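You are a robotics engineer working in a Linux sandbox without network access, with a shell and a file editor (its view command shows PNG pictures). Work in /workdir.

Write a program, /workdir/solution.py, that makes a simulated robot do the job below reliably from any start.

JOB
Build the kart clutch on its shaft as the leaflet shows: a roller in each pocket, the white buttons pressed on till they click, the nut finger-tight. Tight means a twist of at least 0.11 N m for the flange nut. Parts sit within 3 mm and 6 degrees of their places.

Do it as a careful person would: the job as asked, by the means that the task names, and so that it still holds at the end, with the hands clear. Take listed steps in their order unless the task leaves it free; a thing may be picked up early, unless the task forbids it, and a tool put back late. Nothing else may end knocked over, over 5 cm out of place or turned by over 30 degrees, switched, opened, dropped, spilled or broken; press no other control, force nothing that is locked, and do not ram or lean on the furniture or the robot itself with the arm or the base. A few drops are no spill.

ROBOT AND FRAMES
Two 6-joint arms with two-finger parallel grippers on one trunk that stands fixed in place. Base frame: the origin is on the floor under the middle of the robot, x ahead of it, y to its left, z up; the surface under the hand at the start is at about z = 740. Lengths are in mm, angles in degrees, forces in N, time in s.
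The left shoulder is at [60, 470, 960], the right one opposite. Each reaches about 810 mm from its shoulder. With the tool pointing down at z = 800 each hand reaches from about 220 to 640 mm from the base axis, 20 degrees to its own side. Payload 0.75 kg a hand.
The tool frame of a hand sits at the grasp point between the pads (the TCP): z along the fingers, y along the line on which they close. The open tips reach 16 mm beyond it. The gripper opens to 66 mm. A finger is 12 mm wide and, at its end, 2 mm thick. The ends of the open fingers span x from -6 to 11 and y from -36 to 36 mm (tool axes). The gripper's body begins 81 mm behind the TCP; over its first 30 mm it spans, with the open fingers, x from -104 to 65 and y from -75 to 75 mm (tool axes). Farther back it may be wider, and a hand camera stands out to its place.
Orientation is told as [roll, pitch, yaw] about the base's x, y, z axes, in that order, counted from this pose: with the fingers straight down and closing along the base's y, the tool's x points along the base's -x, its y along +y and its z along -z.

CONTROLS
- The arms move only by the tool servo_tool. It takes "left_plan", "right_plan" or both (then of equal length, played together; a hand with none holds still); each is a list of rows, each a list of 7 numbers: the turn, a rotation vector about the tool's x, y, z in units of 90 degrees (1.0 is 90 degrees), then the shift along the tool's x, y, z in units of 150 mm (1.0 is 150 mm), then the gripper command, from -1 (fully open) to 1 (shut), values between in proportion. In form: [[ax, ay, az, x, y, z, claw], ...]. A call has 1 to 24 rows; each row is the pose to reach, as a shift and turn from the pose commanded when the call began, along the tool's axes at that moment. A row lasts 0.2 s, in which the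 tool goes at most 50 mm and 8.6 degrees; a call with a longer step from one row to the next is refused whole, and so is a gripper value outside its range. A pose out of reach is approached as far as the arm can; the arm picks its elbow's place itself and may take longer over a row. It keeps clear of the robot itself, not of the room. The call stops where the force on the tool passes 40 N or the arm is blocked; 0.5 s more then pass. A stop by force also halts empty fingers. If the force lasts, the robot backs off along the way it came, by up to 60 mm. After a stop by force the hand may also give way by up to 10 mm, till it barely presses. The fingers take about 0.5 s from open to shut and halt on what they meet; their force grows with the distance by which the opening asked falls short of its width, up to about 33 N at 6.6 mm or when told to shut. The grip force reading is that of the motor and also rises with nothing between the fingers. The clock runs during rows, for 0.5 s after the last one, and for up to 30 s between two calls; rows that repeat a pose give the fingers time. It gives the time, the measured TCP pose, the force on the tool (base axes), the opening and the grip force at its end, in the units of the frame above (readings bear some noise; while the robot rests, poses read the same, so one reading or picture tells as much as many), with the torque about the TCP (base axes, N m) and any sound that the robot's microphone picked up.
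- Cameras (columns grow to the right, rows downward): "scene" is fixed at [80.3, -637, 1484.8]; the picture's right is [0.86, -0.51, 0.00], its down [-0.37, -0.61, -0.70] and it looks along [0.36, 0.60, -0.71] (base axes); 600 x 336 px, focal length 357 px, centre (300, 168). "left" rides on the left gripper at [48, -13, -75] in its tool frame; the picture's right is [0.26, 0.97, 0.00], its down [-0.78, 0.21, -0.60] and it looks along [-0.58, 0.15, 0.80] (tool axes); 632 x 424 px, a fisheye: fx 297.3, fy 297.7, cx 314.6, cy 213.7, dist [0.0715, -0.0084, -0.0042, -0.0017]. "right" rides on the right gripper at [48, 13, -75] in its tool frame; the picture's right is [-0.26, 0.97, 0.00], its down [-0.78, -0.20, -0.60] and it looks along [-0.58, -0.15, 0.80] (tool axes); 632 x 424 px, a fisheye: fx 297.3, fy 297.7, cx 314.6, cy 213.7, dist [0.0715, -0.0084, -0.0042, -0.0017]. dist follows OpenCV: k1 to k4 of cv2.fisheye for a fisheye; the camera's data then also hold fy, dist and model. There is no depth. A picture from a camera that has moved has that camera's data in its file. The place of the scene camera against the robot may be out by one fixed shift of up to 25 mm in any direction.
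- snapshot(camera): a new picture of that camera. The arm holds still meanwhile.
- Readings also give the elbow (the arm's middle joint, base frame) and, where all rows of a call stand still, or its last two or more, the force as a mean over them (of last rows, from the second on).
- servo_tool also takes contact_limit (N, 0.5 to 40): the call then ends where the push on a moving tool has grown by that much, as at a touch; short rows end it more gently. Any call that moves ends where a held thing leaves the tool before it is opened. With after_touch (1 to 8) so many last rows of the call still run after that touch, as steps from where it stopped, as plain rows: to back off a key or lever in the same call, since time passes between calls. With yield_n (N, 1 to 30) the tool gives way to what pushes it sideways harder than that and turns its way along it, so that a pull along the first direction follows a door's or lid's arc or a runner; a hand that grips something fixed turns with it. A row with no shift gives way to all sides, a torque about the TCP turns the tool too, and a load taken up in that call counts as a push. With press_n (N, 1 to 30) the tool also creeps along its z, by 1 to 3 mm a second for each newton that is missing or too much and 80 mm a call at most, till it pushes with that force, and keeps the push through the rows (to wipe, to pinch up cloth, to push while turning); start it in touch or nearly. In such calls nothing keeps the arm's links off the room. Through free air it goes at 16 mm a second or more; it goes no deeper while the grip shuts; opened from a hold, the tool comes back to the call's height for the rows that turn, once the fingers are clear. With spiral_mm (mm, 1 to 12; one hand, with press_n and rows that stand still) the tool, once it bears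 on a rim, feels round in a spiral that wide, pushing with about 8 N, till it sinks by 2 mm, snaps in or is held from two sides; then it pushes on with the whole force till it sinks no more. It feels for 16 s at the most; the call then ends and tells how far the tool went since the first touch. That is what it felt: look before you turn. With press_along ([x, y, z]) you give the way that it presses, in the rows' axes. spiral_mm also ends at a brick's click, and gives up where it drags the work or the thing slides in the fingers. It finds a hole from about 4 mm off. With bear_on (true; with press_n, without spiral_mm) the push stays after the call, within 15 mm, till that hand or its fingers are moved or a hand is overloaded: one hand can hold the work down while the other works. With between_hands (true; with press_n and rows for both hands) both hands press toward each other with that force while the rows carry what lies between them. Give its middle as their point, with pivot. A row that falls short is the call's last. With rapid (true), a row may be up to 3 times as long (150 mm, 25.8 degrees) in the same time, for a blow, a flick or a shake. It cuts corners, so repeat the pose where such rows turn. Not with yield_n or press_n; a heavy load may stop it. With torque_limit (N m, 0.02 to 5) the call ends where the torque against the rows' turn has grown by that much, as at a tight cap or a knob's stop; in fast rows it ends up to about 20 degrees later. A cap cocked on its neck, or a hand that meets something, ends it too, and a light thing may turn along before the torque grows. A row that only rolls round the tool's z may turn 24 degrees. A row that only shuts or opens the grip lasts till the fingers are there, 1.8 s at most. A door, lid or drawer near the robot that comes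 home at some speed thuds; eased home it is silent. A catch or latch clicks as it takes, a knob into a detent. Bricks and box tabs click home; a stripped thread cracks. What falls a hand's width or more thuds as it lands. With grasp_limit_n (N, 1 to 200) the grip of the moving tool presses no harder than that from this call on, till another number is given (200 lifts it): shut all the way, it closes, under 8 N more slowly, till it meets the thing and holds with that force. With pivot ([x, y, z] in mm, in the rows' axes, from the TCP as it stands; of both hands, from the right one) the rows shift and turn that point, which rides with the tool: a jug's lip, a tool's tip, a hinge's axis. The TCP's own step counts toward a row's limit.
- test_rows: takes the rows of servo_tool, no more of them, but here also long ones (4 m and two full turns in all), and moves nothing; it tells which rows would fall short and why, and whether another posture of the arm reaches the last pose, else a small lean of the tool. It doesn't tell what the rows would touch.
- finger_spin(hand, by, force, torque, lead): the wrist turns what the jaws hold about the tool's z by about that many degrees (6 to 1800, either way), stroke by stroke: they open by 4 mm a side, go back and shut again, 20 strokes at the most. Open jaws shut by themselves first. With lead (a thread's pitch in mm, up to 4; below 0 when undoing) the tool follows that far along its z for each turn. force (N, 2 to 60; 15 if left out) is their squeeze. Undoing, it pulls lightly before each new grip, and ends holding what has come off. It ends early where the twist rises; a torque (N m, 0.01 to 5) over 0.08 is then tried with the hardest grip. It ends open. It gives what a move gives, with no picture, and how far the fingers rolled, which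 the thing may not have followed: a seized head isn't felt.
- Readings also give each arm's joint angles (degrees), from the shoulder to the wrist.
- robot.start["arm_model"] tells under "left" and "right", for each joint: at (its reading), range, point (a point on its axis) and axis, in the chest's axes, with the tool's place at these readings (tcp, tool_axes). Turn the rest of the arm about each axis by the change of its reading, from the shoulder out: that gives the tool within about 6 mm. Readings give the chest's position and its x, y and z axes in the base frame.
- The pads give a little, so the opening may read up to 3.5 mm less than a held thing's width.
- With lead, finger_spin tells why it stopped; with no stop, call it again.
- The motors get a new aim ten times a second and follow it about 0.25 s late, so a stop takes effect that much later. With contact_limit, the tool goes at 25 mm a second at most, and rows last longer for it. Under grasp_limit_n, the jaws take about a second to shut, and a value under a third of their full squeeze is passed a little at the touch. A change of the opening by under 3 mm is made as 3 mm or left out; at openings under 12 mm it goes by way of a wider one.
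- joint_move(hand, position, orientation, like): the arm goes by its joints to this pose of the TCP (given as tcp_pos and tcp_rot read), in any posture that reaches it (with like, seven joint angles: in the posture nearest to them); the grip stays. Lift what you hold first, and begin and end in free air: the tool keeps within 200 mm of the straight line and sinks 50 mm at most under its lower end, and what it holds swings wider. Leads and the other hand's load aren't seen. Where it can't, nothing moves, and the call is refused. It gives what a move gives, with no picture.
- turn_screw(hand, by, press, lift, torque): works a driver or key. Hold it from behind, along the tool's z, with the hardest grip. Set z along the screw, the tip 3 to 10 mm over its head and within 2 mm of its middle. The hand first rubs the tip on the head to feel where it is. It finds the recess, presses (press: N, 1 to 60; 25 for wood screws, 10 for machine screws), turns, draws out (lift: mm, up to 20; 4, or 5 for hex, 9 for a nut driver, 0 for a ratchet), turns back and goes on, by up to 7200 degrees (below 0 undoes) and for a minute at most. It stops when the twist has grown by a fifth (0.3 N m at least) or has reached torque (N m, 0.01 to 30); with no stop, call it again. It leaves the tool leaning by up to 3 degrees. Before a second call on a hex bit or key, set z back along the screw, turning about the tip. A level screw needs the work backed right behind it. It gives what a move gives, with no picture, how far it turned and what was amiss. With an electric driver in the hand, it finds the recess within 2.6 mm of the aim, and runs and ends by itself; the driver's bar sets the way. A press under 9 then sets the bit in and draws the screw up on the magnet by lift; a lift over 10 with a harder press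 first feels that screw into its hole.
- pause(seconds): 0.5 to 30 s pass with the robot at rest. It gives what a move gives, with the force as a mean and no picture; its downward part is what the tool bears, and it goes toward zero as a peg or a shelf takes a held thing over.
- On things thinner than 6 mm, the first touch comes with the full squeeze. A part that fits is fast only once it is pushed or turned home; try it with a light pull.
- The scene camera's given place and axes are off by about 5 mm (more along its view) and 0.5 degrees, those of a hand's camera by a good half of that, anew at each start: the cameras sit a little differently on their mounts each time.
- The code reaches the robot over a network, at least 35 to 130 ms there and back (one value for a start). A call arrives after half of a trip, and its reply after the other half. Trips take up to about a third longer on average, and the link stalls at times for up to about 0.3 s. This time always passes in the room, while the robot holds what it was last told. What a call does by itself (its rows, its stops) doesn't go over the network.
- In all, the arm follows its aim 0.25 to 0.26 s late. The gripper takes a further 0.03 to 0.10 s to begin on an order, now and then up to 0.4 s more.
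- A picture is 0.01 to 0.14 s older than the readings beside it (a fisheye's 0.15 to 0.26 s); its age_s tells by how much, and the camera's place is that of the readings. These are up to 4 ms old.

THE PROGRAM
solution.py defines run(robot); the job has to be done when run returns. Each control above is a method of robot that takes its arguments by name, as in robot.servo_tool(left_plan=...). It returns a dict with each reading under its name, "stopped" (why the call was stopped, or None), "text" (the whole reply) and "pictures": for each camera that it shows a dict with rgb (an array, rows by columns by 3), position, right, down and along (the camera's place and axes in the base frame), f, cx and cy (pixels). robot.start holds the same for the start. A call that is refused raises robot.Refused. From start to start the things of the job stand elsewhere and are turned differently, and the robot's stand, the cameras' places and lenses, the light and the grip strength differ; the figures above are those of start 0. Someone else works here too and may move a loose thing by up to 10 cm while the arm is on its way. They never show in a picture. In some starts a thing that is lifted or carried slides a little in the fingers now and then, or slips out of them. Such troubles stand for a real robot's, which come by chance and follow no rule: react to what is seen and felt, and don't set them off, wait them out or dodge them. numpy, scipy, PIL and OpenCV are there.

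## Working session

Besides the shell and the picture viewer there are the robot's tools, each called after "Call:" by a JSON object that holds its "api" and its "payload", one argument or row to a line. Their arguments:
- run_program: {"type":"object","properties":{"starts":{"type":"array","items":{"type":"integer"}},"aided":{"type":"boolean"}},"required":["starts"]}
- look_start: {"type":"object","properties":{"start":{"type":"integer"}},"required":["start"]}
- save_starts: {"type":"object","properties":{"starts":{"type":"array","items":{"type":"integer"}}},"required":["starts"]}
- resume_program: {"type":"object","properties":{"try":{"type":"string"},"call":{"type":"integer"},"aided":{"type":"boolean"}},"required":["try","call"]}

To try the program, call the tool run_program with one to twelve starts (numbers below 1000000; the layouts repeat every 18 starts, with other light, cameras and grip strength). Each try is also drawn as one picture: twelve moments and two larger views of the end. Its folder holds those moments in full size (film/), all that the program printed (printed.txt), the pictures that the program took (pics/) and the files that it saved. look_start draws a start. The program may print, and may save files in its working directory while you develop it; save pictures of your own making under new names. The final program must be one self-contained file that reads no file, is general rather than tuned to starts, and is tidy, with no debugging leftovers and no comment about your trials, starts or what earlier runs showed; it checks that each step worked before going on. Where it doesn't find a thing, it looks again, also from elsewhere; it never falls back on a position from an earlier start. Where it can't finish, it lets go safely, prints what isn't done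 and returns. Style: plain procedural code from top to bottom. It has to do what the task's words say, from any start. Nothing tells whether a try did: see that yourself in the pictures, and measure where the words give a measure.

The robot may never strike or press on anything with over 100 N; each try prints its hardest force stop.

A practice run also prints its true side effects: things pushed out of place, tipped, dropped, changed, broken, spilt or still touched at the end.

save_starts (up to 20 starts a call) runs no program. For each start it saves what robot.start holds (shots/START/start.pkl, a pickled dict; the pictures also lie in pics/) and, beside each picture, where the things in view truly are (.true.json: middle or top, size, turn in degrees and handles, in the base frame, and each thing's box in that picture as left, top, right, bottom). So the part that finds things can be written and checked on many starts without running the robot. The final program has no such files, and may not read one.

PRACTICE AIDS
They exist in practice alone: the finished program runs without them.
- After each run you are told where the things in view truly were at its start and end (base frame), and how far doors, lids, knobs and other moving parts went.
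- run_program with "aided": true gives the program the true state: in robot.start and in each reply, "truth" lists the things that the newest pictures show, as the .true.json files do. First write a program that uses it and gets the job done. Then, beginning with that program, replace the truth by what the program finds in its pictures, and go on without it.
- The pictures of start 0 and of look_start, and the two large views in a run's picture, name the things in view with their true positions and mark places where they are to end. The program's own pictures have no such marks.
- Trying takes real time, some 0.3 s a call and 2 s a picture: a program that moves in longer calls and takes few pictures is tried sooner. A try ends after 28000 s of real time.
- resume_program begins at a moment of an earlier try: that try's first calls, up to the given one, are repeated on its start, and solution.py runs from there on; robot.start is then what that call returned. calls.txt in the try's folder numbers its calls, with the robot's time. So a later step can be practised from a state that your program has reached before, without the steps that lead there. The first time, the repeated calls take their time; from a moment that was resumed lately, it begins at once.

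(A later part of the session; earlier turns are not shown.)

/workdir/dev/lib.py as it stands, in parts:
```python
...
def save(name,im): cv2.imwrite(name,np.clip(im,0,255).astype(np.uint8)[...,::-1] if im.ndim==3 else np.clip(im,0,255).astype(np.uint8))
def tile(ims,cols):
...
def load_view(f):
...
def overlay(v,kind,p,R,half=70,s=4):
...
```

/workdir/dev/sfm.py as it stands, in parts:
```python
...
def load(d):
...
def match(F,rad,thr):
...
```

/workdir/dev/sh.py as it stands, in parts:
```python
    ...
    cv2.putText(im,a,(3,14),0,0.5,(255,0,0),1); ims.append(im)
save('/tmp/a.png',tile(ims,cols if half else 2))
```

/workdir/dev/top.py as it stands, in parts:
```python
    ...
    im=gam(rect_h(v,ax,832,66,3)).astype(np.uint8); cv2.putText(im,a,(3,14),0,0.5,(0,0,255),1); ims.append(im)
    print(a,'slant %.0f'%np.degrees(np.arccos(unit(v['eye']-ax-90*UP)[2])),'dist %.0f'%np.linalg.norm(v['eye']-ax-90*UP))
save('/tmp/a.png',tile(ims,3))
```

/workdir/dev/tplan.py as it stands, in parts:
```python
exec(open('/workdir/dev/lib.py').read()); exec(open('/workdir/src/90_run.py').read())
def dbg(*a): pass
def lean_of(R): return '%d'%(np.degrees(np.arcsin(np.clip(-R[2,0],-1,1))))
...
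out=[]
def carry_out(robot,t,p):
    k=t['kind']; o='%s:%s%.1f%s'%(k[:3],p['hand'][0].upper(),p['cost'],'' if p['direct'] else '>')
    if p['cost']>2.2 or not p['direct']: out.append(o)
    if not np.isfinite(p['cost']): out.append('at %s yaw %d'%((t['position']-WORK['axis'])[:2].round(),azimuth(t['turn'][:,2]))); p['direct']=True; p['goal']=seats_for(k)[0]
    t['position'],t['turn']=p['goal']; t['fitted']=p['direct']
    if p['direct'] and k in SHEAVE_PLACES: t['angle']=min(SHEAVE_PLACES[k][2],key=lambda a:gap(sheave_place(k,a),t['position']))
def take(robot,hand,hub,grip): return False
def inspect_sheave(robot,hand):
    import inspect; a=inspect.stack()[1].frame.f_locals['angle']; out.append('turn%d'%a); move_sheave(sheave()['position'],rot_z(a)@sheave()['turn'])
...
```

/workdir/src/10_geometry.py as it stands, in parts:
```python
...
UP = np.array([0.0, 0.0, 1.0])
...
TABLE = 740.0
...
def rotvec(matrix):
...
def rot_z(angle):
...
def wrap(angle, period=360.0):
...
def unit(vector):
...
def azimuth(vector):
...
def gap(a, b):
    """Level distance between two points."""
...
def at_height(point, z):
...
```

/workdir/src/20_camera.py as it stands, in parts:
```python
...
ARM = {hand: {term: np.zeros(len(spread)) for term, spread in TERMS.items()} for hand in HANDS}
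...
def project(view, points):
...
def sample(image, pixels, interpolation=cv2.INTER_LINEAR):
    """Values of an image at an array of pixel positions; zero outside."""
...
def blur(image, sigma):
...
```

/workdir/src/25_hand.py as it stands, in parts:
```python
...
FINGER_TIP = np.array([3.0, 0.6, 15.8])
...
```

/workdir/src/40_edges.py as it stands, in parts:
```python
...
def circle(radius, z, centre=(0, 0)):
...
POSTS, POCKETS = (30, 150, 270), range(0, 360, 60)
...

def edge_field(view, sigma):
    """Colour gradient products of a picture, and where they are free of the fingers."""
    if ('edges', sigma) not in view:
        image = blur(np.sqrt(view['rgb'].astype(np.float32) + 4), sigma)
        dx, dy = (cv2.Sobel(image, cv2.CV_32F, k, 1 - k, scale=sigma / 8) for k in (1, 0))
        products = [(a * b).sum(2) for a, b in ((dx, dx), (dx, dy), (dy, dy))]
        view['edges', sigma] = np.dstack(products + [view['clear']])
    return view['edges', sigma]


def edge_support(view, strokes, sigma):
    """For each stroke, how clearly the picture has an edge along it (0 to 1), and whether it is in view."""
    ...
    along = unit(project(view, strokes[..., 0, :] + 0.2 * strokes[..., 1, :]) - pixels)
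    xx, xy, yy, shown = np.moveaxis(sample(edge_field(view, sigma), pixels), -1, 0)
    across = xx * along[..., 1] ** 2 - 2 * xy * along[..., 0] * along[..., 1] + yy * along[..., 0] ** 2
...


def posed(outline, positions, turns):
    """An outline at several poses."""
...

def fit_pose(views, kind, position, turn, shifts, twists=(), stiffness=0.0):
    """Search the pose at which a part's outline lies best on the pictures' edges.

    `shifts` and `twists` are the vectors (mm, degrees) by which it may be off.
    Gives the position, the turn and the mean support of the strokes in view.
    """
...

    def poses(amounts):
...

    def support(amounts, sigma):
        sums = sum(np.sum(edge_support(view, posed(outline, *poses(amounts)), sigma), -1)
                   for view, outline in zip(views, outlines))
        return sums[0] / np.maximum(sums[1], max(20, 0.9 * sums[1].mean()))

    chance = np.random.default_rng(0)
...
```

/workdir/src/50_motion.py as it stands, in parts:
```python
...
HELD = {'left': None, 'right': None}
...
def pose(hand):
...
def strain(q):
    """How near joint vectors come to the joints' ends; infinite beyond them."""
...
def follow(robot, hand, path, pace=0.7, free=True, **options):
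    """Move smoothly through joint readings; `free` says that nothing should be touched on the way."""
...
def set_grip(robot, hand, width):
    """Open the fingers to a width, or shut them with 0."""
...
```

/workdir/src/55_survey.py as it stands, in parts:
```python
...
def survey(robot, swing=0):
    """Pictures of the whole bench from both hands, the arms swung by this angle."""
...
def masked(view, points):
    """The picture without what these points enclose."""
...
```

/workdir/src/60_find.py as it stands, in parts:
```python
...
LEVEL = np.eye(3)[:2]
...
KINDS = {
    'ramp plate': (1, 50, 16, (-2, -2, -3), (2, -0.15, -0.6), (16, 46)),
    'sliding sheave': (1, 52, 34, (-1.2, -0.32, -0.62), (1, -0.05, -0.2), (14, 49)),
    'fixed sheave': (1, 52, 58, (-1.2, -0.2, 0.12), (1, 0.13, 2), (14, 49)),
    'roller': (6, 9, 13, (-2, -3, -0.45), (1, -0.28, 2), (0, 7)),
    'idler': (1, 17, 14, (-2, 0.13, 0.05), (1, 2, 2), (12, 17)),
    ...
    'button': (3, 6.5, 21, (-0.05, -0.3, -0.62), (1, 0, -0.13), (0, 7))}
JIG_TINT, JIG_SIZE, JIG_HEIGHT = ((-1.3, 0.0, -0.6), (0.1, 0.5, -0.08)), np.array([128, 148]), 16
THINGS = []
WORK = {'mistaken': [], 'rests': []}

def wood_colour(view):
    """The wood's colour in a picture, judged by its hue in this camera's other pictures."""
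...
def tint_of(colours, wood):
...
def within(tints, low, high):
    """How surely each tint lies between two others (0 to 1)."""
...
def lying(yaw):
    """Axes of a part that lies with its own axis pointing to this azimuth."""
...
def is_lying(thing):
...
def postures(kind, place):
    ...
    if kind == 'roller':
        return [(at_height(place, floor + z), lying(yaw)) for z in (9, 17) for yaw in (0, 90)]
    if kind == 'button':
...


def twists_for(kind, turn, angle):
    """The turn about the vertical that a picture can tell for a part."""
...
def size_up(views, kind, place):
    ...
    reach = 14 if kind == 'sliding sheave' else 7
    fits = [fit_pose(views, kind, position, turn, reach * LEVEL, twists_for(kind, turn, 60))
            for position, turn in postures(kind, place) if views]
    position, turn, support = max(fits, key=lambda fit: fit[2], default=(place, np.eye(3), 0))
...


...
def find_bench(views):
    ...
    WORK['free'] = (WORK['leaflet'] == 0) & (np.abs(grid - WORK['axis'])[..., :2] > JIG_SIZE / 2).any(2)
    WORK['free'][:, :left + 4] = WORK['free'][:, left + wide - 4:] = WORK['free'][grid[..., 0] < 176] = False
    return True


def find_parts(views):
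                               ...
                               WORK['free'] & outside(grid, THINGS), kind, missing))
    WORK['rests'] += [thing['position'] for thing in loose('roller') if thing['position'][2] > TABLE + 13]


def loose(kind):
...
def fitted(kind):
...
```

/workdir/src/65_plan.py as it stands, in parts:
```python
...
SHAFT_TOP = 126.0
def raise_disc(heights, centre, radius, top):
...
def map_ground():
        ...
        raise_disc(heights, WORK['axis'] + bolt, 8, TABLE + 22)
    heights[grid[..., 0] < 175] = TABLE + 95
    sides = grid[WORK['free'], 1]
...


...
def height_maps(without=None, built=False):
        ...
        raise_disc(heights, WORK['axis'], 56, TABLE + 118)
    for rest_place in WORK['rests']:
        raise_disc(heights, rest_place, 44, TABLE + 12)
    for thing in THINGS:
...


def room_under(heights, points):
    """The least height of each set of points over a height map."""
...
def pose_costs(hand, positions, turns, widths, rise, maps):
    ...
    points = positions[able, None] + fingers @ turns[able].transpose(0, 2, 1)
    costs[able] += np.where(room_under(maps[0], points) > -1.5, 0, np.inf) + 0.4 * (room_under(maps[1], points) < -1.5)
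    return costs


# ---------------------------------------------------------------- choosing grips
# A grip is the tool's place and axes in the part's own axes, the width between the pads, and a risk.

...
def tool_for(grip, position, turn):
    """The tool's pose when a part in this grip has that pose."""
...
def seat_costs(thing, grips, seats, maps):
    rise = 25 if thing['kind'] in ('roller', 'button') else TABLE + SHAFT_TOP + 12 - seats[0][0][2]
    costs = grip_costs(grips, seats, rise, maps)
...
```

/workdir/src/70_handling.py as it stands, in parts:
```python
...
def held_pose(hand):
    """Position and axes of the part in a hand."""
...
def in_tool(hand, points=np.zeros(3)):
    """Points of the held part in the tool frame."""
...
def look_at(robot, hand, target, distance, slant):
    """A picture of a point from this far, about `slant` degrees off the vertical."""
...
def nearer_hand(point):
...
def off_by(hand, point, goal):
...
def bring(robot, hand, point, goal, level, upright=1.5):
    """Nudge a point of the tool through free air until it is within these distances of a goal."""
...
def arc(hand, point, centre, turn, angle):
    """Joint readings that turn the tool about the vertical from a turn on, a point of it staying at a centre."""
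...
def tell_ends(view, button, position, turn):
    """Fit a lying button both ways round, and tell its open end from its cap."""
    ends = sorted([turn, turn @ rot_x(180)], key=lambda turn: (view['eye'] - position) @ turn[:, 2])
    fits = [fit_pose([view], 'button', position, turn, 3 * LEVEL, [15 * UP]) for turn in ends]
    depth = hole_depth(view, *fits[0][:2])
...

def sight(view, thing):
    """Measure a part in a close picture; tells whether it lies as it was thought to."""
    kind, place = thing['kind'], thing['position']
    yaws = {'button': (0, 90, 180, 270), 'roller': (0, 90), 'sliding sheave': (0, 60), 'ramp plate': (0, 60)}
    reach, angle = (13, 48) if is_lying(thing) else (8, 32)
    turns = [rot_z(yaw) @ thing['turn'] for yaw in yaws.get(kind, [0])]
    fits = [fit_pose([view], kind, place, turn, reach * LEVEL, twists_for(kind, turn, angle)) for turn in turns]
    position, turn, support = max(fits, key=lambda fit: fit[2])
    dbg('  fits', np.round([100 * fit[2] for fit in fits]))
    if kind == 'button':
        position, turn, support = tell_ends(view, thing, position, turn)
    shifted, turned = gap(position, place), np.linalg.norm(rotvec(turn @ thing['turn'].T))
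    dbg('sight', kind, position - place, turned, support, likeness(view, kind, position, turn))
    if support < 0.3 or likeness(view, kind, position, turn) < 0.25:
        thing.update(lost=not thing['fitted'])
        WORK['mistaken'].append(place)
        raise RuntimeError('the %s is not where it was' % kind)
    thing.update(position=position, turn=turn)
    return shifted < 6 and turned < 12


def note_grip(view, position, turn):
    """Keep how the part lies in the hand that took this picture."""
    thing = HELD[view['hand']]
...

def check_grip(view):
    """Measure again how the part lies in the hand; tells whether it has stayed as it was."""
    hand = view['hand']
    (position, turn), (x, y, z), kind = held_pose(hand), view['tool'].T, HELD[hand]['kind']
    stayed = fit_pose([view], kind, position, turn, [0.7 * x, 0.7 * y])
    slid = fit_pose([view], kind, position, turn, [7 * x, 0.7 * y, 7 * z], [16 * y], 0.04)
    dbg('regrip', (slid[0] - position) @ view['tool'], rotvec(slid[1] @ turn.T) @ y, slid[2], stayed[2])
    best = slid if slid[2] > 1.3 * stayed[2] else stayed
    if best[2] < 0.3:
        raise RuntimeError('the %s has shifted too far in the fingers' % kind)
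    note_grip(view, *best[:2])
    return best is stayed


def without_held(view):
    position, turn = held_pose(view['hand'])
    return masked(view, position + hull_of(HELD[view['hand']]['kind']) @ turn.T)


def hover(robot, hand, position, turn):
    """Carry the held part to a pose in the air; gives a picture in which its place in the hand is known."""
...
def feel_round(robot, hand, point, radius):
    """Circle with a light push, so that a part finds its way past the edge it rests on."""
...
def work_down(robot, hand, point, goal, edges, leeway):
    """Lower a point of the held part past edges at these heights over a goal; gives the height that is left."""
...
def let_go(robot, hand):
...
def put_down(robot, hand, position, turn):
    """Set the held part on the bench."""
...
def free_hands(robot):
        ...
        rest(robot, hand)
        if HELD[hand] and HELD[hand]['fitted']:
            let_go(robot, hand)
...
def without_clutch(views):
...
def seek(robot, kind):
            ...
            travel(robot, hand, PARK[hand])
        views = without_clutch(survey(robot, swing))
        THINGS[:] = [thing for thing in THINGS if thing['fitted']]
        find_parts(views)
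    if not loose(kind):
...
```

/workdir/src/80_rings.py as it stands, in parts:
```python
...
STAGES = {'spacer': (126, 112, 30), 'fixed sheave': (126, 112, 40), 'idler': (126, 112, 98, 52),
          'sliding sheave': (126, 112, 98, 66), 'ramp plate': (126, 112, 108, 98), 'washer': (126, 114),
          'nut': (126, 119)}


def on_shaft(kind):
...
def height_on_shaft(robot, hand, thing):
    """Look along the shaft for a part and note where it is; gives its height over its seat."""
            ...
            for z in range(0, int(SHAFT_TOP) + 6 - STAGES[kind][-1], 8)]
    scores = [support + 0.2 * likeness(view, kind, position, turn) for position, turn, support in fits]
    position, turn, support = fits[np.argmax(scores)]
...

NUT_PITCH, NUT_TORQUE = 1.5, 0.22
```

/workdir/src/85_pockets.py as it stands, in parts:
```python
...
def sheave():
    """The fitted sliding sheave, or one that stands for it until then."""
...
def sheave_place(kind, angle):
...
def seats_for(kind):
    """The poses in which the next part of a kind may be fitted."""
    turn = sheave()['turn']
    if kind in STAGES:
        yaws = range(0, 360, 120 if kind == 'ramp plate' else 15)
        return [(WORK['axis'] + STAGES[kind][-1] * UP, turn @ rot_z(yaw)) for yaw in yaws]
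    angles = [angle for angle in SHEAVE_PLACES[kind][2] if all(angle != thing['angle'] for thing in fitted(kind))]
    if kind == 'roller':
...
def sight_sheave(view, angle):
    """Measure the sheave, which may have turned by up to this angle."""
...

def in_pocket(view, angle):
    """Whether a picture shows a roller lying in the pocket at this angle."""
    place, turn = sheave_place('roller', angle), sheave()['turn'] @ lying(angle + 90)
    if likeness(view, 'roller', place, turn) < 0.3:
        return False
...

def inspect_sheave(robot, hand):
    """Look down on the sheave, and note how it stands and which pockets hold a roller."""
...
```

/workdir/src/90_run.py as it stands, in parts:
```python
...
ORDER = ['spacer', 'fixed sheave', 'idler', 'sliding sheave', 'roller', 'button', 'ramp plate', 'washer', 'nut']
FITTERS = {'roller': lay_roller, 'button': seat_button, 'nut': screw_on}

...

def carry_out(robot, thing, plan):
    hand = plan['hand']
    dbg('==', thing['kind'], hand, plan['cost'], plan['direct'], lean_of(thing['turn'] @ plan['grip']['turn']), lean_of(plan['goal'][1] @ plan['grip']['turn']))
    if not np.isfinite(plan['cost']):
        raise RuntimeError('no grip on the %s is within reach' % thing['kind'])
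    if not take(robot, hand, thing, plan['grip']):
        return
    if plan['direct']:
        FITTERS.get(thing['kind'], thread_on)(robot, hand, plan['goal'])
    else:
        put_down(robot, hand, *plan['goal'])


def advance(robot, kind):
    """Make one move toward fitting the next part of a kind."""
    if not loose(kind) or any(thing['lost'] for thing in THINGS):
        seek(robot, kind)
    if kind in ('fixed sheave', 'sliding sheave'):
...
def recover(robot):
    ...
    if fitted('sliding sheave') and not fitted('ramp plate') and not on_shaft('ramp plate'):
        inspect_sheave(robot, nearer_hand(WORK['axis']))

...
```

```bash
cd /workdir && cp -r src /tmp/src_024 && cat > /tmp/ed.py <<'E'
import sys
def sub(f,a,b,n=1):
    f='/workdir/src/'+f+'.py'; s=open(f).read()
    assert s.count(a)>=1,(f,a)
    assert n==0 or s.count(a)==n,(f,a,s.count(a))
    open(f,'w').write(s.replace(a,b))
def func(f,name,new):
    """replace a whole top-level function"""
    f='/workdir/src/'+f+'.py'; s=open(f).read(); i=s.index('def '+name+'(')
    import re
    m=re.search(r'\n\n\n(?=\S)',s[i:]); j=i+m.start() if m else len(s.rstrip('\n'))
    open(f,'w').write(s[:i]+new.strip('\n')+s[j:] if new.strip() else s[:i]+s[j:].lstrip('\n'))
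E
cp /tmp/ed.py dev/ed.py; python3 - <<'E'
exec(open('/workdir/dev/ed.py').read())
sub('40_edges','''twists=(), stiffness=0.0):
    """Search the pose at which a part's outline lies best on the pictures' edges.

    `shifts` and `twists` are the vectors (mm, degrees) by which it may be off.
''','''twists=(), stiffness=0.0, tinted=False):
    """Search the pose at which a part's outline lies best on the pictures' edges.

    `shifts` and `twists` are the vectors (mm, degrees) by which it may be off; `tinted` asks for its hue too.
''')
sub('40_edges','''        sums = sum(np.sum(edge_support(view, posed(outline, *poses(amounts)), sigma), -1)
                   for view, outline in zip(views, outlines))
        return sums[0] / np.maximum(sums[1], max(20, 0.9 * sums[1].mean()))
''','''        positions, turns = poses(amounts)
        sums = sum(np.sum(edge_support(view, posed(outline, positions, turns), sigma), -1)
                   for view, outline in zip(views, outlines))
        hue = np.max([likeness(view, kind, positions) for view in views], axis=0) if tinted else 1
        return np.minimum(0.3 + hue, 1) * sums[0] / np.maximum(sums[1], max(20, 0.9 * sums[1].mean()))
''')
func('60_find','likeness','''
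def likeness(view, kind, positions):
    """How much of a part has the part's hue in a picture (0 to 1), at one or many positions."""
    _, radius, height, low, high, (inner, outer) = KINDS[kind]
    top = {'fixed sheave': 6, 'sliding sheave': 18, 'ramp plate': 4, 'nut': 8}.get(kind, height)
    spots = circle(3, radius * 0.8) if kind in ROLLING else circle((inner + outer) / 2, top)
    pixels = project(view, positions[..., None, :] + spots[:, 0])
    shown = sample(view['clear'], pixels, cv2.INTER_NEAREST)
    tints = tint_of(sample(view['rgb'], pixels).astype(np.float32), wood_colour(view))
    return (shown * within(tints, (-9,) + low[1:], (9,) + high[1:])).sum(-1) / np.maximum(shown.sum(-1), 4)
''')
sub('60_find',"JIG_TINT, JIG_SIZE","ROLLING = ('roller', 'button')\nJIG_TINT, JIG_SIZE")
sub('60_find',"WORK = {'mistaken': [], 'rests': []}","WORK = {'mistaken': [], 'rests': [], 'failed': []}")
sub('60_find',"""        return [(at_height(place, floor + z), lying(yaw)) for z in (9, 17) for yaw in (0, 90)]""",
"""        racked = any(gap(place, rest_place) < 15 for rest_place in WORK['rests'])
        return [(at_height(place, floor + z), lying(yaw)) for z in (9, 17)[racked:] for yaw in (0, 90)]""")
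sub('60_find',"twists_for(kind, turn, 60))\n","twists_for(kind, turn, 60), tinted=kind in ROLLING)\n")
sub('60_find',"""    WORK['rests'] += [thing['position'] for thing in loose('roller') if thing['position'][2] > TABLE + 13]""",
"""    racked = [thing['position'] for thing in loose('roller') if thing['position'][2] == TABLE + 17]
    WORK['rests'] += racked if len(racked) > 2 else []""")
sub('65_plan',"raise_disc(heights, rest_place, 44, TABLE + 12)","raise_disc(heights, rest_place, 34, TABLE + 12)")
sub('65_plan',"""+ 0.4 * (room_under(maps[1], points) < -1.5)
    return costs""","""+ 0.4 * (room_under(maps[1], points) < -1.5)
    costs[able] += 2 * ((points[..., 0] < ROBOT_FRONT + 14) & (points[..., 2] > TABLE + 38)).any(1)
    for tried_hand, position, turn in WORK['failed']:
        alike = (np.linalg.norm(positions - position, axis=1) < 20) & ((turns * turn).sum((1, 2)) > 2.9)
        costs += 1.5 * alike * (tried_hand == hand)
    return costs""")
sub('65_plan',"heights[grid[..., 0] < 175] =","heights[grid[..., 0] < ROBOT_FRONT] =")
sub('60_find',"WORK['free'][grid[..., 0] < 176]","WORK['free'][grid[..., 0] <= ROBOT_FRONT]")
sub('60_find',"ROLLING = ('roller', 'button')\n","ROLLING = ('roller', 'button')\nROBOT_FRONT = 175\n")
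sub('65_plan',"25 if thing['kind'] in ('roller', 'button') else","25 if thing['kind'] in ROLLING else")
func('70_handling','sight','''
def sight(view, thing):
    """Measure a part in a close picture; tells whether it lies as it was thought to."""
    kind, place = thing['kind'], thing['position']
    yaws = {'button': (0, 90, 180, 270), 'roller': (0, 90), 'sliding sheave': (0, 60), 'ramp plate': (0, 60)}
    reach, angle = (16, 48) if is_lying(thing) else (8, 32)
    turns = [rot_z(yaw) @ thing['turn'] for yaw in yaws.get(kind, [0])]
    fits = [fit_pose([view], kind, place, turn, reach * LEVEL, twists_for(kind, turn, angle), tinted=kind in ROLLING)
            for turn in turns]
    position, turn, support = max(fits, key=lambda fit: fit[2])
    dbg('  fits', np.round([100 * fit[2] for fit in fits]))
    if support < (0.22 if kind in ROLLING else 0.3) or likeness(view, kind, position) < 0.05:
        dbg('sight failed', kind, position - place, support, likeness(view, kind, position))
        thing.update(lost=not thing['fitted'])
        WORK['mistaken'] += [] if 'grip' in thing else [place]
        raise RuntimeError('the %s is not where it was' % kind)
    if kind == 'button':
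        position, turn, support = tell_ends(view, thing, position, turn)
    shifted, turned = gap(position, place), np.linalg.norm(rotvec(turn @ thing['turn'].T))
    dbg('sight', kind, position - place, turned, support, likeness(view, kind, position))
    thing.update(position=position, turn=turn)
    return shifted < 6 and turned < 12
''')
func('70_handling','check_grip','''
def check_grip(view):
    """Measure again how the part lies in the hand; tells whether it has stayed as it was."""
    hand = view['hand']
    (position, turn), (x, y, z), kind = held_pose(hand), view['tool'].T, HELD[hand]['kind']
    shown = [view]
    if kind in ROLLING and gap(view['eye'], WORK['axis']) < gap(view['eye'], position):
        shown = [masked(view, WORK['axis'] + np.vstack([circle(9, 90), circle(6, SHAFT_TOP)])[:, 0])]
    fits = [fit_pose(shown, kind, position, turn, [0.7 * x, 0.7 * y]),
            fit_pose(shown, kind, position, turn, [7 * x, 0.7 * y, 7 * z], [], 0.04),
            fit_pose(shown, kind, position, turn, [7 * x, 0.7 * y, 7 * z], [16 * y], 0.04)]
    best = np.argmax([fit[2] for fit in fits] / np.array([1, 1.25, 1.7 if kind in ROLLING else 1.35]))
    dbg('regrip', best, (fits[1][0] - position) @ view['tool'], (fits[2][0] - position) @ view['tool'], rotvec(fits[2][1] @ turn.T) @ y, np.round([100 * fit[2] for fit in fits]))
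    if fits[best][2] > 0.3:
        note_grip(view, *fits[best][:2])
    if fits[best][2] <= 0.3 or best and kind == 'nut':
        raise RuntimeError('the %s has shifted too far in the fingers' % kind)
    return best == 0
''')
sub('70_handling',"if HELD[hand] and HELD[hand]['fitted']:","if HELD[hand] and (HELD[hand]['fitted'] or HELD[hand].get('started')):")
sub('70_handling',"""        views = without_clutch(survey(robot, swing))
""","""        views = without_clutch(survey(robot, swing))
        WORK['mistaken'] = WORK['mistaken'] if swing else []
""")
sub('80_rings',"likeness(view, kind, position, turn) for position, turn, support in fits]","likeness(view, kind, position) for position, _, support in fits]")
func('80_rings','screw_on','''
def start_nut(robot, hand, seat):
    """Set the held nut on the top of the thread."""
    top = WORK['axis'] + (SHAFT_TOP - 1) * UP
    hover(robot, hand, top + 10 * UP, seat[1])
    bring(robot, hand, in_tool(hand), top + 6 * UP, 0.6, 2)
    work_down(robot, hand, in_tool(hand), top - 4 * UP, [4], 9)
    feel_round(robot, hand, in_tool(hand), 2)
    dbg('nut on', held_pose(hand)[0] - top, ARM[hand]['force'])
    if gap(held_pose(hand)[0], top) > 4.5:
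        raise RuntimeError('the nut does not sit on the thread')


def twist_nut(robot, hand, centre, turn, stroke):
    """Turn the held nut by one stroke; tells whether the twist stopped it again and again."""
    done, halts = 0, 0
    while halts < 3:
        path = arc(hand, in_tool(hand), centre - 1 * UP, rot_z(-done) @ turn, done - stroke)
        if follow(robot, hand, path, 0.9, False, torque_limit=NUT_TORQUE):
            return False
        before, done = done, -rotvec(pose(hand)[1] @ turn.T)[2]
        halts = halts + 1 if done - before < 15 else 1
        dbg('halt', done, ARM[hand]['width'], robot.last[hand + '_ft_torque'])
    return True


def screw_on(robot, hand, seat):
    """Start the held nut on the thread and turn it, stroke by stroke, until it is tight."""
    nut = HELD[hand]
    if not nut.get('started'):
        start_nut(robot, hand, seat)
    nut['started'], foot, turn = True, in_tool(hand), tool_for(nut['grip'], *seat)[1]
    centre = (held_pose(hand)[0] + at_height(WORK['axis'], held_pose(hand)[0][2])) / 2
    lowest = centre[2] - 6 if seat[0][2] == TABLE + STAGES['nut'][-1] else TABLE + STAGES['nut'][-1]
    stroke = 120 if np.isfinite(strain(arc(hand, foot, centre, turn, -120))).all() else 60
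    for _ in range(2200 // stroke):
        tight = twist_nut(robot, hand, centre, turn, stroke)
        dbg('stroke', off_by(hand, foot, centre), ARM[hand]['force'], robot.last[hand + '_ft_torque'], ARM[hand]['width'])
        if tight:
            break
        HELD[hand] = None
        set_grip(robot, hand, 29)
        centre[2] = max(centre[2] - stroke / 360 * NUT_PITCH, lowest)
        follow(robot, hand, arc(hand, foot, centre, rot_z(-stroke) @ turn, stroke), 1.4, False)
        bring(robot, hand, foot, centre, 1.2, 1.2)
        if set_grip(robot, hand, 0) > 21.5:
            centre[2], lowest = centre[2] + 1.2, lowest + 1.2
        HELD[hand] = nut
    let_go(robot, hand)
    height = height_on_shaft(robot, hand, nut)
    nut.update(fitted=tight and height < 3, started=tight or height < 4.5)
    if not nut['fitted']:
        raise RuntimeError('the nut has not run down tight')
''')
sub('80_rings',"\n\nNUT_PITCH, NUT_TORQUE = 1.5, 0.22\n","")
sub('80_rings',"          'nut': (126, 119)}\n","          'nut': (126, 119)}\nNUT_PITCH, NUT_TORQUE = 1.5, 0.22\n")
sub('85_pockets',"""    turn = sheave()['turn']
    if kind in STAGES:""","""    turn = sheave()['turn']
    started = [(thing['position'], thing['turn']) for thing in loose(kind) if thing.get('started')]
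    if started:
        return started
    if kind in STAGES:""")
func('85_pockets','in_pocket','''
def in_pocket(view, angle, expected):
    """Whether a picture shows a roller lying in the pocket at this angle."""
    place, turn = sheave_place('roller', angle), sheave()['turn'] @ lying(angle + 90)
    if likeness(view, 'roller', place) < (0.15 if expected else 0.4):
        return False
    position = fit_pose([view], 'roller', place, turn, 8 * LEVEL, [30 * UP], 0.04, True)[0]
    dbg('pocket', angle, (position - place) @ turn, likeness(view, 'roller', place))
    return gap(position, place) < 6
''')
func('85_pockets','inspect_sheave','''
def inspect_sheave(robot):
    """Look down on the sheave, and note how it stands and which pockets hold a roller."""
    expected, full = {thing['angle'] for thing in fitted('roller')}, set()
    for aside in (0, 40, -40):
        view = look_at(robot, nearer_hand(WORK['axis']), sheave()['position'] + [0, aside, 22], 190, 8)
        sight_sheave(view, 50)
        full |= {angle for angle in POCKETS if in_pocket(view, angle, angle in expected)}
        if full >= expected:
            break
    THINGS[:] = [thing for thing in THINGS if thing['kind'] != 'roller' or not thing['fitted']]
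    THINGS.extend({'kind': 'roller', 'position': sheave_place('roller', angle), 'turn': lying(0), 'angle': angle,
                   'fitted': True, 'lost': False} for angle in full)
''')
sub('85_pockets',"inspect_sheave(robot, hand)","inspect_sheave(robot)",0)
sub('90_run',"inspect_sheave(robot, nearer_hand(WORK['axis']))","inspect_sheave(robot)")
func('90_run','carry_out','''
def carry_out(robot, thing, plan):
    """Take a part and bring it to its goal; a tool pose at which that goes wrong is shunned from then on."""
    hand, grip = plan['hand'], plan['grip']
    dbg('==', thing['kind'], hand, plan['cost'], plan['direct'], lean_of(thing['turn'] @ grip['turn']), lean_of(plan['goal'][1] @ grip['turn']))
    if not np.isfinite(plan['cost']):
        thing['lost'] = True
        raise RuntimeError('no grip on the %s is within reach' % thing['kind'])
    WORK['failed'].append((hand, *tool_for(grip, thing['position'], thing['turn'])))
    if take(robot, hand, thing, grip):
        WORK['failed'][-1] = (hand, *tool_for(grip, *plan['goal']))
        if plan['direct']:
            FITTERS.get(thing['kind'], thread_on)(robot, hand, plan['goal'])
        else:
            put_down(robot, hand, *plan['goal'])
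    WORK['failed'].pop()
''')
E
sed -i 's/def inspect_sheave(robot,hand):/def inspect_sheave(robot):/' dev/tplan.py; grep -n 'likeness(' src/*.py dev/*.py | grep -v 'def like' | cut -c1-150
```

```text
src/40_edges.py:112:        hue = np.max([likeness(view, kind, positions) for view in views], axis=0) if tinted else 1
src/70_handling.py:168:    if support < (0.22 if kind in ROLLING else 0.3) or likeness(view, kind, position) < 0.05:
src/70_handling.py:169:        dbg('sight failed', kind, position - place, support, likeness(view, kind, position))
src/70_handling.py:176:    dbg('sight', kind, position - place, turned, support, likeness(view, kind, position))
src/80_rings.py:22:    scores = [support + 0.2 * likeness(view, kind, position) for position, _, support in fits]
src/85_pockets.py:54:    if likeness(view, 'roller', place) < (0.15 if expected else 0.4):
src/85_pockets.py:57:    dbg('pocket', angle, (position - place) @ turn, likeness(view, 'roller', place))
```

```bash
cd /workdir && python3 - <<'E'
exec(open('/workdir/dev/ed.py').read())
sub('60_find',"thing['position'][2] == TABLE + 17]","abs(thing['position'][2] - TABLE - 17) < 1]")
E
cat > dev/tsight.py <<'E'
# replay the logged sights / regrips offline: tsight.py run [kind]
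exec(open('/workdir/dev/lib.py').read())
import re
np.set_printoptions(precision=1,suppress=True,linewidth=170)
LOGS=[]
def dbg(*a): LOGS.append(a)
def state(d,c):
    f=max((int(re.findall(r's(\d+).pkl',f)[0]),f) for f in glob.glob(d+'/s*.pkl') if int(re.findall(r's(\d+).pkl',f)[0])<c)[1]
    S=pickle.load(open(f,'rb')); globals().update(S); WORK.setdefault('failed',[]); ARM.update(pickle.load(open(d+'/arm.pkl','rb')))
if __name__=='__main__':
  n=0; sup=[]
  for d in sorted(glob.glob('runs/%s_start*'%sys.argv[1])):
    for l in open(d+'/dbg.txt'):
        m=re.match(r'(\d+) sight (\w+) \[(.*)\] (\S+) (\S+) (\S+)',l)
        if not m or m[2] not in sys.argv[2:]: continue
        c=int(m[1]); state(d,c); v=load_view(d+'/v%03d.pkl'%c); P=v['tip']+v['tool']@FINGER_TIP+v['tool'][:,2]*32
        if not loose(m[2]): continue
        t=min(loose(m[2]),key=lambda t:gap(t['position'],P))
        if gap(t['position'],P)>40: continue
        p0=t['position']; R0=t['turn']; n+=1
        try: sight(v,t); r='ok'
        except RuntimeError: r='LOST'
        old=np.array(m[3].split(),float); turned=np.linalg.norm(rotvec(t['turn']@R0.T)); sup.append(LOGS[-1][4] if r=='ok' else 0)
        if r!='ok' or np.linalg.norm(t['position']-p0-old)>1.5 or abs(turned-float(m[4]))>8: print(d[8:],c,m[2],'old',old,m[4],m[5],m[6],'new',r,t['position']-p0,'%.0f'%turned,'%.2f'%LOGS[-1][-2])
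  print(n,np.sort(sup)[:14].round(2).tolist())
E
time python3 dev/tsight.py 024 roller button nut; python3 - <<'E'
import pickle,glob
v=pickle.load(open('/workdir/runs/024_start4/v295.pkl','rb'))
print([t for t in v['truth'] if 'rack' in t['name'] or 'roller' in t['name']][-2:])
E
```

```text
_start14 344 button old [ -7.5 -13.3   0. ] 20.05 0.13 0.00 new LOST [0. 0. 0.] 0 0.04
_start14 464 button old [-1.1 -6.2  0. ] 29.21 0.31 0.80 new ok [-0.5 -6.   0. ] 19 0.30
_start14 516 button old [-12.3 -14.4   0. ] 89.73 0.14 0.00 new LOST [0. 0. 0.] 0 0.06
_start15 436 roller old [ 6.8 13.   0. ] 7.09 0.36 1.00 new ok [ 8.3 16.   0. ] 4 0.41
_start16 265 roller old [-12.2   9.    0. ] 94.68 0.52 0.00 new ok [-0.2  0.3  0. ] 4 0.51
_start4 295 roller old [7.4 9.  0. ] 8.30 0.53 0.00 new ok [-1.8 -0.6  0. ] 5 0.55
_start4 314 roller old [ 7.9 10.4  0. ] 8.42 0.52 0.00 new ok [-1.8  0.5  0. ] 6 0.57
_start6 211 roller old [-11.8  12.1   0. ] 2.18 0.46 0.00 new ok [0.6 0.7 0. ] 2 0.51
_start6 624 nut old [-2.9 -3.9  0. ] 16.51 0.07 0.00 new LOST [0. 0. 0.] 0 0.07
_start8 387 button old [13.6 11.8  0. ] 58.19 0.11 0.00 new LOST [0. 0. 0.] 0 0.03
_start9 368 button old [-1.1  2.5  0. ] 1.32 0.33 1.00 new ok [-0.3  0.4  0. ] 3 0.34
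_start9 420 button old [  9.9 -10.8   0. ] 30.19 0.10 0.00 new LOST [0. 0. 0.] 0 0.04
_start9 484 button old [-0.1  0.6  0. ] 1.09 0.50 1.00 new ok [3.6 2.2 0. ] 178 0.50
_start9 594 button old [ 8.8 -2.   0. ] 2.52 0.09 0.00 new LOST [0. 0. 0.] 0 0.03
184 [0.0, 0.0, 0.0, 0.0, 0.0, 0.0, 0.29, 0.3, 0.32, 0.33, 0.33, 0.34, 0.34, 0.34]
[{'name': 'roller weight', 'centre': [414.0, -43.0, 827.0], 'size': [18.0, 18.0, 13.0], 'yaw': -30.0, 'tilt': 90, 'foot_top_z': [816.0, 838.0]}, {'name': 'roller rest', 'centre': [445.0, -245.0, 746.0], 'size': [130.0, 100.0, 12.0], 'yaw': -118.0, 'tilt': 0, 'foot_top_z': [740.0, 752.0]}]
real	0m38.645s
user	1m15.198s
sys	0m1.034s
```

```bash
cd /workdir && python3 - <<'E'
exec(open('/workdir/dev/ed.py').read())
sub('65_plan',"""    for rest_place in WORK['rests']:
        raise_disc(heights, rest_place, 34, TABLE + 12)""","""    for place in [(a + b) / 2 for a in WORK['rests'] for b in WORK['rests'] if gap(a, b) < 110]:
        raise_disc(heights, place, 26, TABLE + 12)""")
E
cat > /tmp/t1.py <<'E'
__name__='x'; exec(open('/workdir/dev/tsight.py').read())
ims=[]
for a in sys.argv[1:]:
    d,c=a.split(':'); d='runs/'+d.replace('_','_start'); c=int(c); state(d,c); v=load_view(d+'/v%03d.pkl'%c); P=v['tip']+v['tool']@FINGER_TIP+v['tool'][:,2]*32
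    t=min(loose('button'),key=lambda t:gap(t['position'],P)); sight(v,t)
    T=min([x for x in v['truth'] if 'button' in x['name']],key=lambda x:gap(x['centre'],P))
    print(a,t['position']-T['centre'],'%.0f'%wrap(azimuth(t['turn'][:,2])-T['yaw'],180),LOGS[-1][-2],'slant %.0f'%np.degrees(np.arccos(unit(v['eye']-t['position'])[2])))
    ims.append(overlay(v,'button',t['position'],t['turn'],37,4))
save('/tmp/a.png',tile(ims,4))
E
python3 /tmp/t1.py 024_14:458 024_14:461 024_14:464 024_14:470 024_9:457 024_9:460 024_9:368 024_16:473 024_16:524 024_9:559 024_6:522 024_10:474
```

```text
024_14:458 [ 1.7 -8.2  0.5] -68 0.33403270492818793 slant 59
024_14:461 [ 2.6 -0.9  0.5] -89 0.3387866951911831 slant 62
024_14:464 [ 1.8 -6.7  0.5] -71 0.2961450481308803 slant 60
024_14:470 [ 5.1 -5.6  0.5] 86 0.3611202231320391 slant 61
024_9:457 [ 5.6 -3.2  0.5] 88 0.32951166068171 slant 60
024_9:460 [ 1.7 -4.2  0.5] -66 0.29378953793024476 slant 62
024_9:368 [ 2.9 -1.9  0.5] 89 0.33564437461506547 slant 62
024_16:473 [ 3.1 -2.8  0.5] 84 0.34892894198231394 slant 59
024_16:524 [ 3.1 -2.   0.5] 87 0.35428417667682605 slant 58
024_9:559 [1.9 4.5 0.5] 89 0.37053773669053003 slant 62
024_6:522 [-2.2 -0.6  0.5] -90 0.4062997790572307 slant 60
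024_10:474 [-1.2  2.1  0.5] 1 0.543748567404917 slant 62
```

View /tmp/a.png

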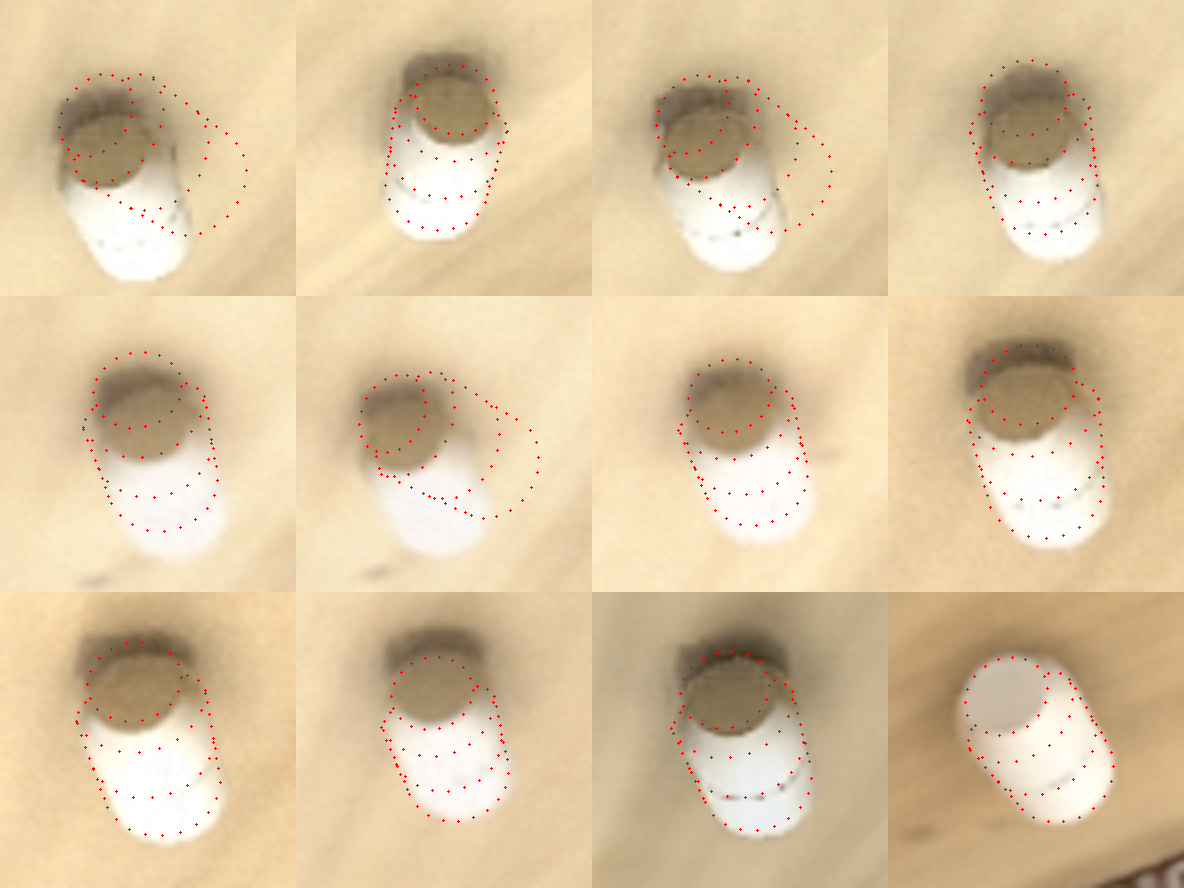

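```bash
cd /workdir && python3 - <<'E'
exec(open('/workdir/dev/ed.py').read())
func('40_edges','edge_field','''
def edge_field(view, sigma, tinted):
    """Colour gradient products of a picture, and where they are free of the fingers; `tinted` ignores shadows."""
    if (sigma, tinted) not in view:
        image = blur(np.sqrt(view['rgb'].astype(np.float32) + 4), sigma)
        if tinted:
            wood = unit(np.sqrt(wood_colour(view) + 4)).astype(np.float32)
            image = 1.6 * (image - 0.92 * (image @ wood)[..., None] * wood)
        dx, dy = (cv2.Sobel(image, cv2.CV_32F, k, 1 - k, scale=sigma / 8) for k in (1, 0))
        products = [(a * b).sum(2) for a, b in ((dx, dx), (dx, dy), (dy, dy))]
        view[sigma, tinted] = np.dstack(products + [view['clear']])
    return view[sigma, tinted]
''')
sub('40_edges','def edge_support(view, strokes, sigma):','def edge_support(view, strokes, sigma, tinted):')
sub('40_edges','sample(edge_field(view, sigma), pixels)','sample(edge_field(view, sigma, tinted), pixels)')
sub('40_edges','posed(outline, positions, turns), sigma), -1)','posed(outline, positions, turns), sigma, tinted), -1)')
sub('70_handling',"3 * LEVEL, [15 * UP]) for turn in ends]","3 * LEVEL, [15 * UP], tinted=True) for turn in ends]")
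E
python3 /tmp/t1.py 024_14:458 024_14:461 024_14:464 024_14:470 024_9:457 024_9:460 024_9:368 024_16:473 024_16:524 024_9:559 024_6:522 024_10:474
```

```text
024_14:458 [1.3 2.  0.5] 89 0.30946664714355354 slant 61
024_14:461 [1.1 1.8 0.5] 90 0.34544108599024154 slant 63
024_14:464 [1.4 1.8 0.5] 89 0.31335628361534934 slant 62
024_14:470 [1.1 1.9 0.5] 90 0.3002884323392225 slant 63
024_9:457 [-3.7 14.9  0.5] -78 0.2307196183839854 slant 64
024_9:460 [2.1 4.7 0.5] -90 0.2524092042407699 slant 63
024_9:368 [0.3 4.  0.5] -89 0.3029596724068628 slant 63
024_16:473 [1.9 0.3 0.5] 89 0.33783881688103057 slant 60
024_16:524 [2.1 0.1 0.5] 90 0.34974563603143227 slant 59
024_9:559 [1.6 4.2 0.5] 89 0.3019547275614722 slant 62
024_6:522 [-3.5  1.4  0.5] -90 0.3246270562744584 slant 61
024_10:474 [-1.5  2.2  0.5] 2 0.4300813898056966 slant 62
```

View /tmp/a.png

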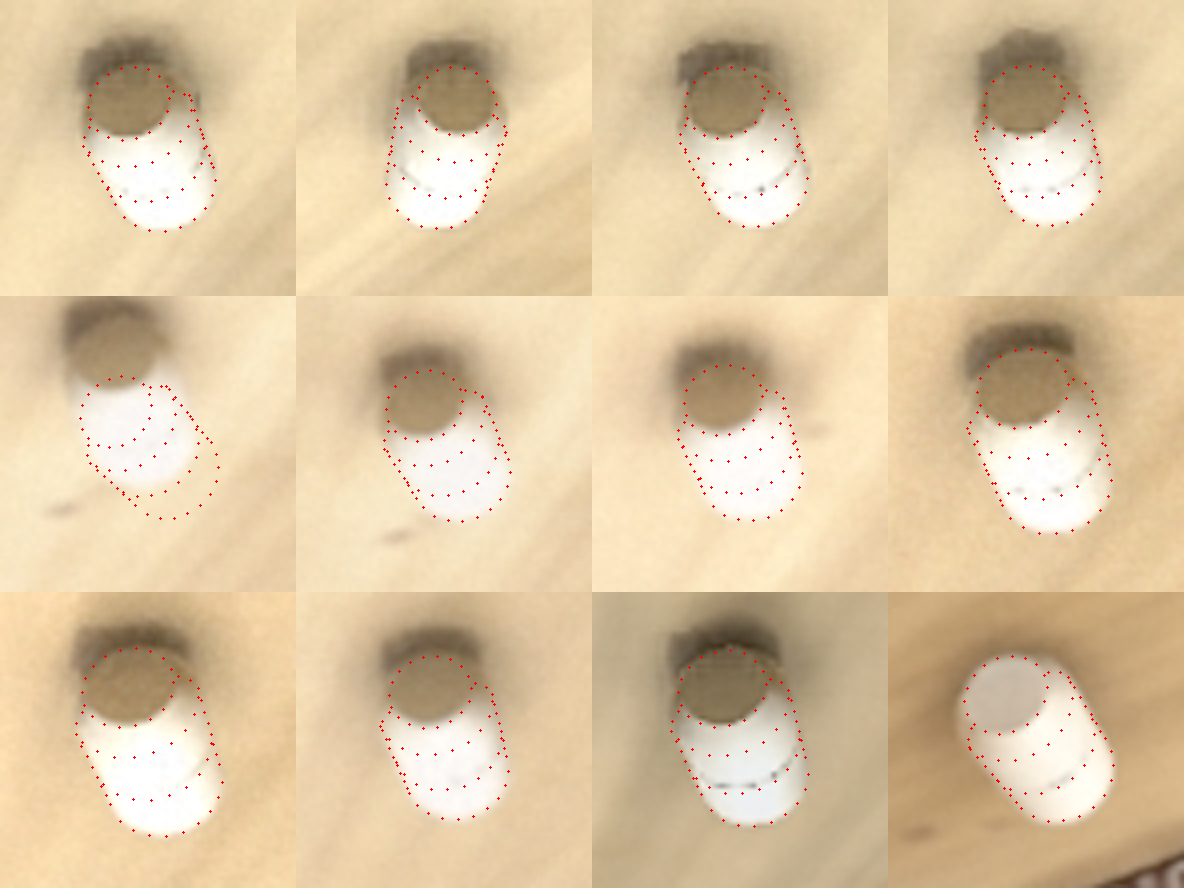

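```bash
cd /workdir && cat > /tmp/t2.py <<'E'
__name__='x'; exec(open('/workdir/dev/tsight.py').read())
d='runs/024_start9'; c=457; state(d,c); v=load_view(d+'/v%03d.pkl'%c); P=v['tip']+v['tool']@FINGER_TIP+v['tool'][:,2]*32
t=min(loose('button'),key=lambda t:gap(t['position'],P)); p0=t['position'];R0=t['turn']
for reach,ang in ((16,48),(5,20)):
  for yaw in (0,90,180,270):
    p,R,s=fit_pose([v],'button',p0,rot_z(yaw)@R0,reach*LEVEL,[ang*UP],tinted=True); print(reach,yaw,p-p0,'%.0f %.2f'%(rotvec(R@R0.T)[2],s),likeness(v,'button',p))
E
python3 /tmp/t2.py
```

```text
16 0 [-6.1 11.2  0. ] 10 0.23 0.892143726348877
16 90 [-0.9  9.6  0. ] 88 0.20 0.7085515260696411
16 180 [-4.9  9.3  0. ] 178 0.24 1.0
16 270 [-0.3  9.1  0. ] -89 0.23 0.7021056413650513
5 0 [-2.7  5.   0. ] -3 0.22 1.0
5 90 [-5.   2.2  0. ] 109 0.13 1.0
5 180 [-1.7  3.1  0. ] 177 0.24 1.0
5 270 [1.4 5.  0. ] -99 0.16 0.9357135891914368
```

```bash
cd /workdir && python3 - <<'E'
exec(open('/workdir/dev/ed.py').read())
func('60_find','likeness','''
def likeness(view, kind, positions, turns):
    """How much of a part has the part's hue in a picture (0 to 1), at one or many poses."""
    _, radius, height, low, high, (inner, outer) = KINDS[kind]
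    if kind in ROLLING:
        spots = np.tile(circle(3, radius * 0.8)[::2, 0], (4, 1))
        spots = spots + np.linspace(4 - height / 2, height / 2 - 4, 4).repeat(8)[:, None] * turns[..., None, :, 2]
    else:
        top = {'fixed sheave': 6, 'sliding sheave': 18, 'ramp plate': 4, 'nut': 8}.get(kind, height)
        spots = circle((inner + outer) / 2, top)[:, 0]
    pixels = project(view, positions[..., None, :] + spots)
    shown = sample(view['clear'], pixels, cv2.INTER_NEAREST)
    tints = tint_of(sample(view['rgb'], pixels).astype(np.float32), wood_colour(view))
    return (shown * within(tints, (-9,) + low[1:], (9,) + high[1:])).sum(-1) / np.maximum(shown.sum(-1), 4)
''')
sub('40_edges',"likeness(view, kind, positions) for","likeness(view, kind, positions, turns) for")
sub('40_edges',"np.minimum(0.3 + hue, 1) * sums[0]","hue * sums[0]")
sub('70_handling',"likeness(view, kind, position)","likeness(view, kind, position, turn)",0)
sub('80_rings',"likeness(view, kind, position) for position, _, support in fits]","likeness(view, kind, position, turn) for position, turn, support in fits]")
sub('85_pockets',"likeness(view, 'roller', place)","likeness(view, 'roller', place, turn)",0)
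E
sed -i "s/likeness(v,'button',p)/likeness(v,'button',p,R)/" /tmp/t2.py; python3 /tmp/t2.py
cat > /tmp/t3.py <<'E'
__name__='x'; exec(open('/workdir/dev/tsight.py').read())
ims=[]; kind=sys.argv[1]; res=[]
for d in sorted(glob.glob('runs/02[34]_start*')):
    for l in open(d+'/dbg.txt'):
        m=re.match(r'(\d+) sight (\w+) \[(.*)\] (\S+) (\S+)',l)
        if not m or m[2]!=kind: continue
        c=int(m[1]); state(d,c); WORK.setdefault('mistaken',[]); v=load_view(d+'/v%03d.pkl'%c); P=v['tip']+v['tool']@FINGER_TIP+v['tool'][:,2]*32
        for t in THINGS: t.setdefault('lost',False)
        if not loose(kind): continue
        t=min(loose(kind),key=lambda t:gap(t['position'],P))
        if gap(t['position'],P)>40: continue
        try: sight(v,t)
        except RuntimeError: print('lost',d,c,LOGS[-1][-2:]); continue
        im=overlay(v,kind,t['position'],t['turn'],37,2); cv2.putText(im,'%s:%d %.2f'%(d[14:],c,LOGS[-1][-2]),(2,10),0,0.38,(0,0,255),1); res.append((LOGS[-1][-2],im))
res.sort(key=lambda r:r[0]); print(len(res),[round(r[0],2) for r in res[:10]])
save('/tmp/a.png',tile([r[1] for r in res[:48]],8))
E
python3 /tmp/t3.py button
```

```text
16 0 [-0.5  0.8  0. ] -2 0.26 1.0
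16 90 [-5.7  3.8  0. ] 138 0.16 0.8691811561584473
16 180 [-1.7  3.1  0. ] 177 0.24 1.0
16 270 [0.  7.6 0. ] -138 0.18 0.8159635066986084
5 0 [-0.5  0.8  0. ] -2 0.26 1.0
5 90 [-5.   2.1  0. ] 110 0.11 0.788820743560791
5 180 [-1.7  3.1  0. ] 177 0.24 1.0
5 270 [0.5 5.  0. ] -110 0.13 0.8234573602676392
lost runs/024_start14 344 (np.float64(0.0001095831062160011), np.float64(0.0015234723687171936))
lost runs/024_start14 516 (np.float64(0.009011077385814203), np.float64(0.09375))
lost runs/024_start8 387 (np.float64(0.0), np.float64(0.0))
lost runs/024_start9 420 (np.float64(0.003107253396637476), np.float64(0.05681440979242325))
lost runs/024_start9 594 (np.float64(0.0), np.float64(0.0))
85 [np.float64(0.25), np.float64(0.26), np.float64(0.27), np.float64(0.28), np.float64(0.28), np.float64(0.29), np.float64(0.3), np.float64(0.3), np.float64(0.3), np.float64(0.31)]
```

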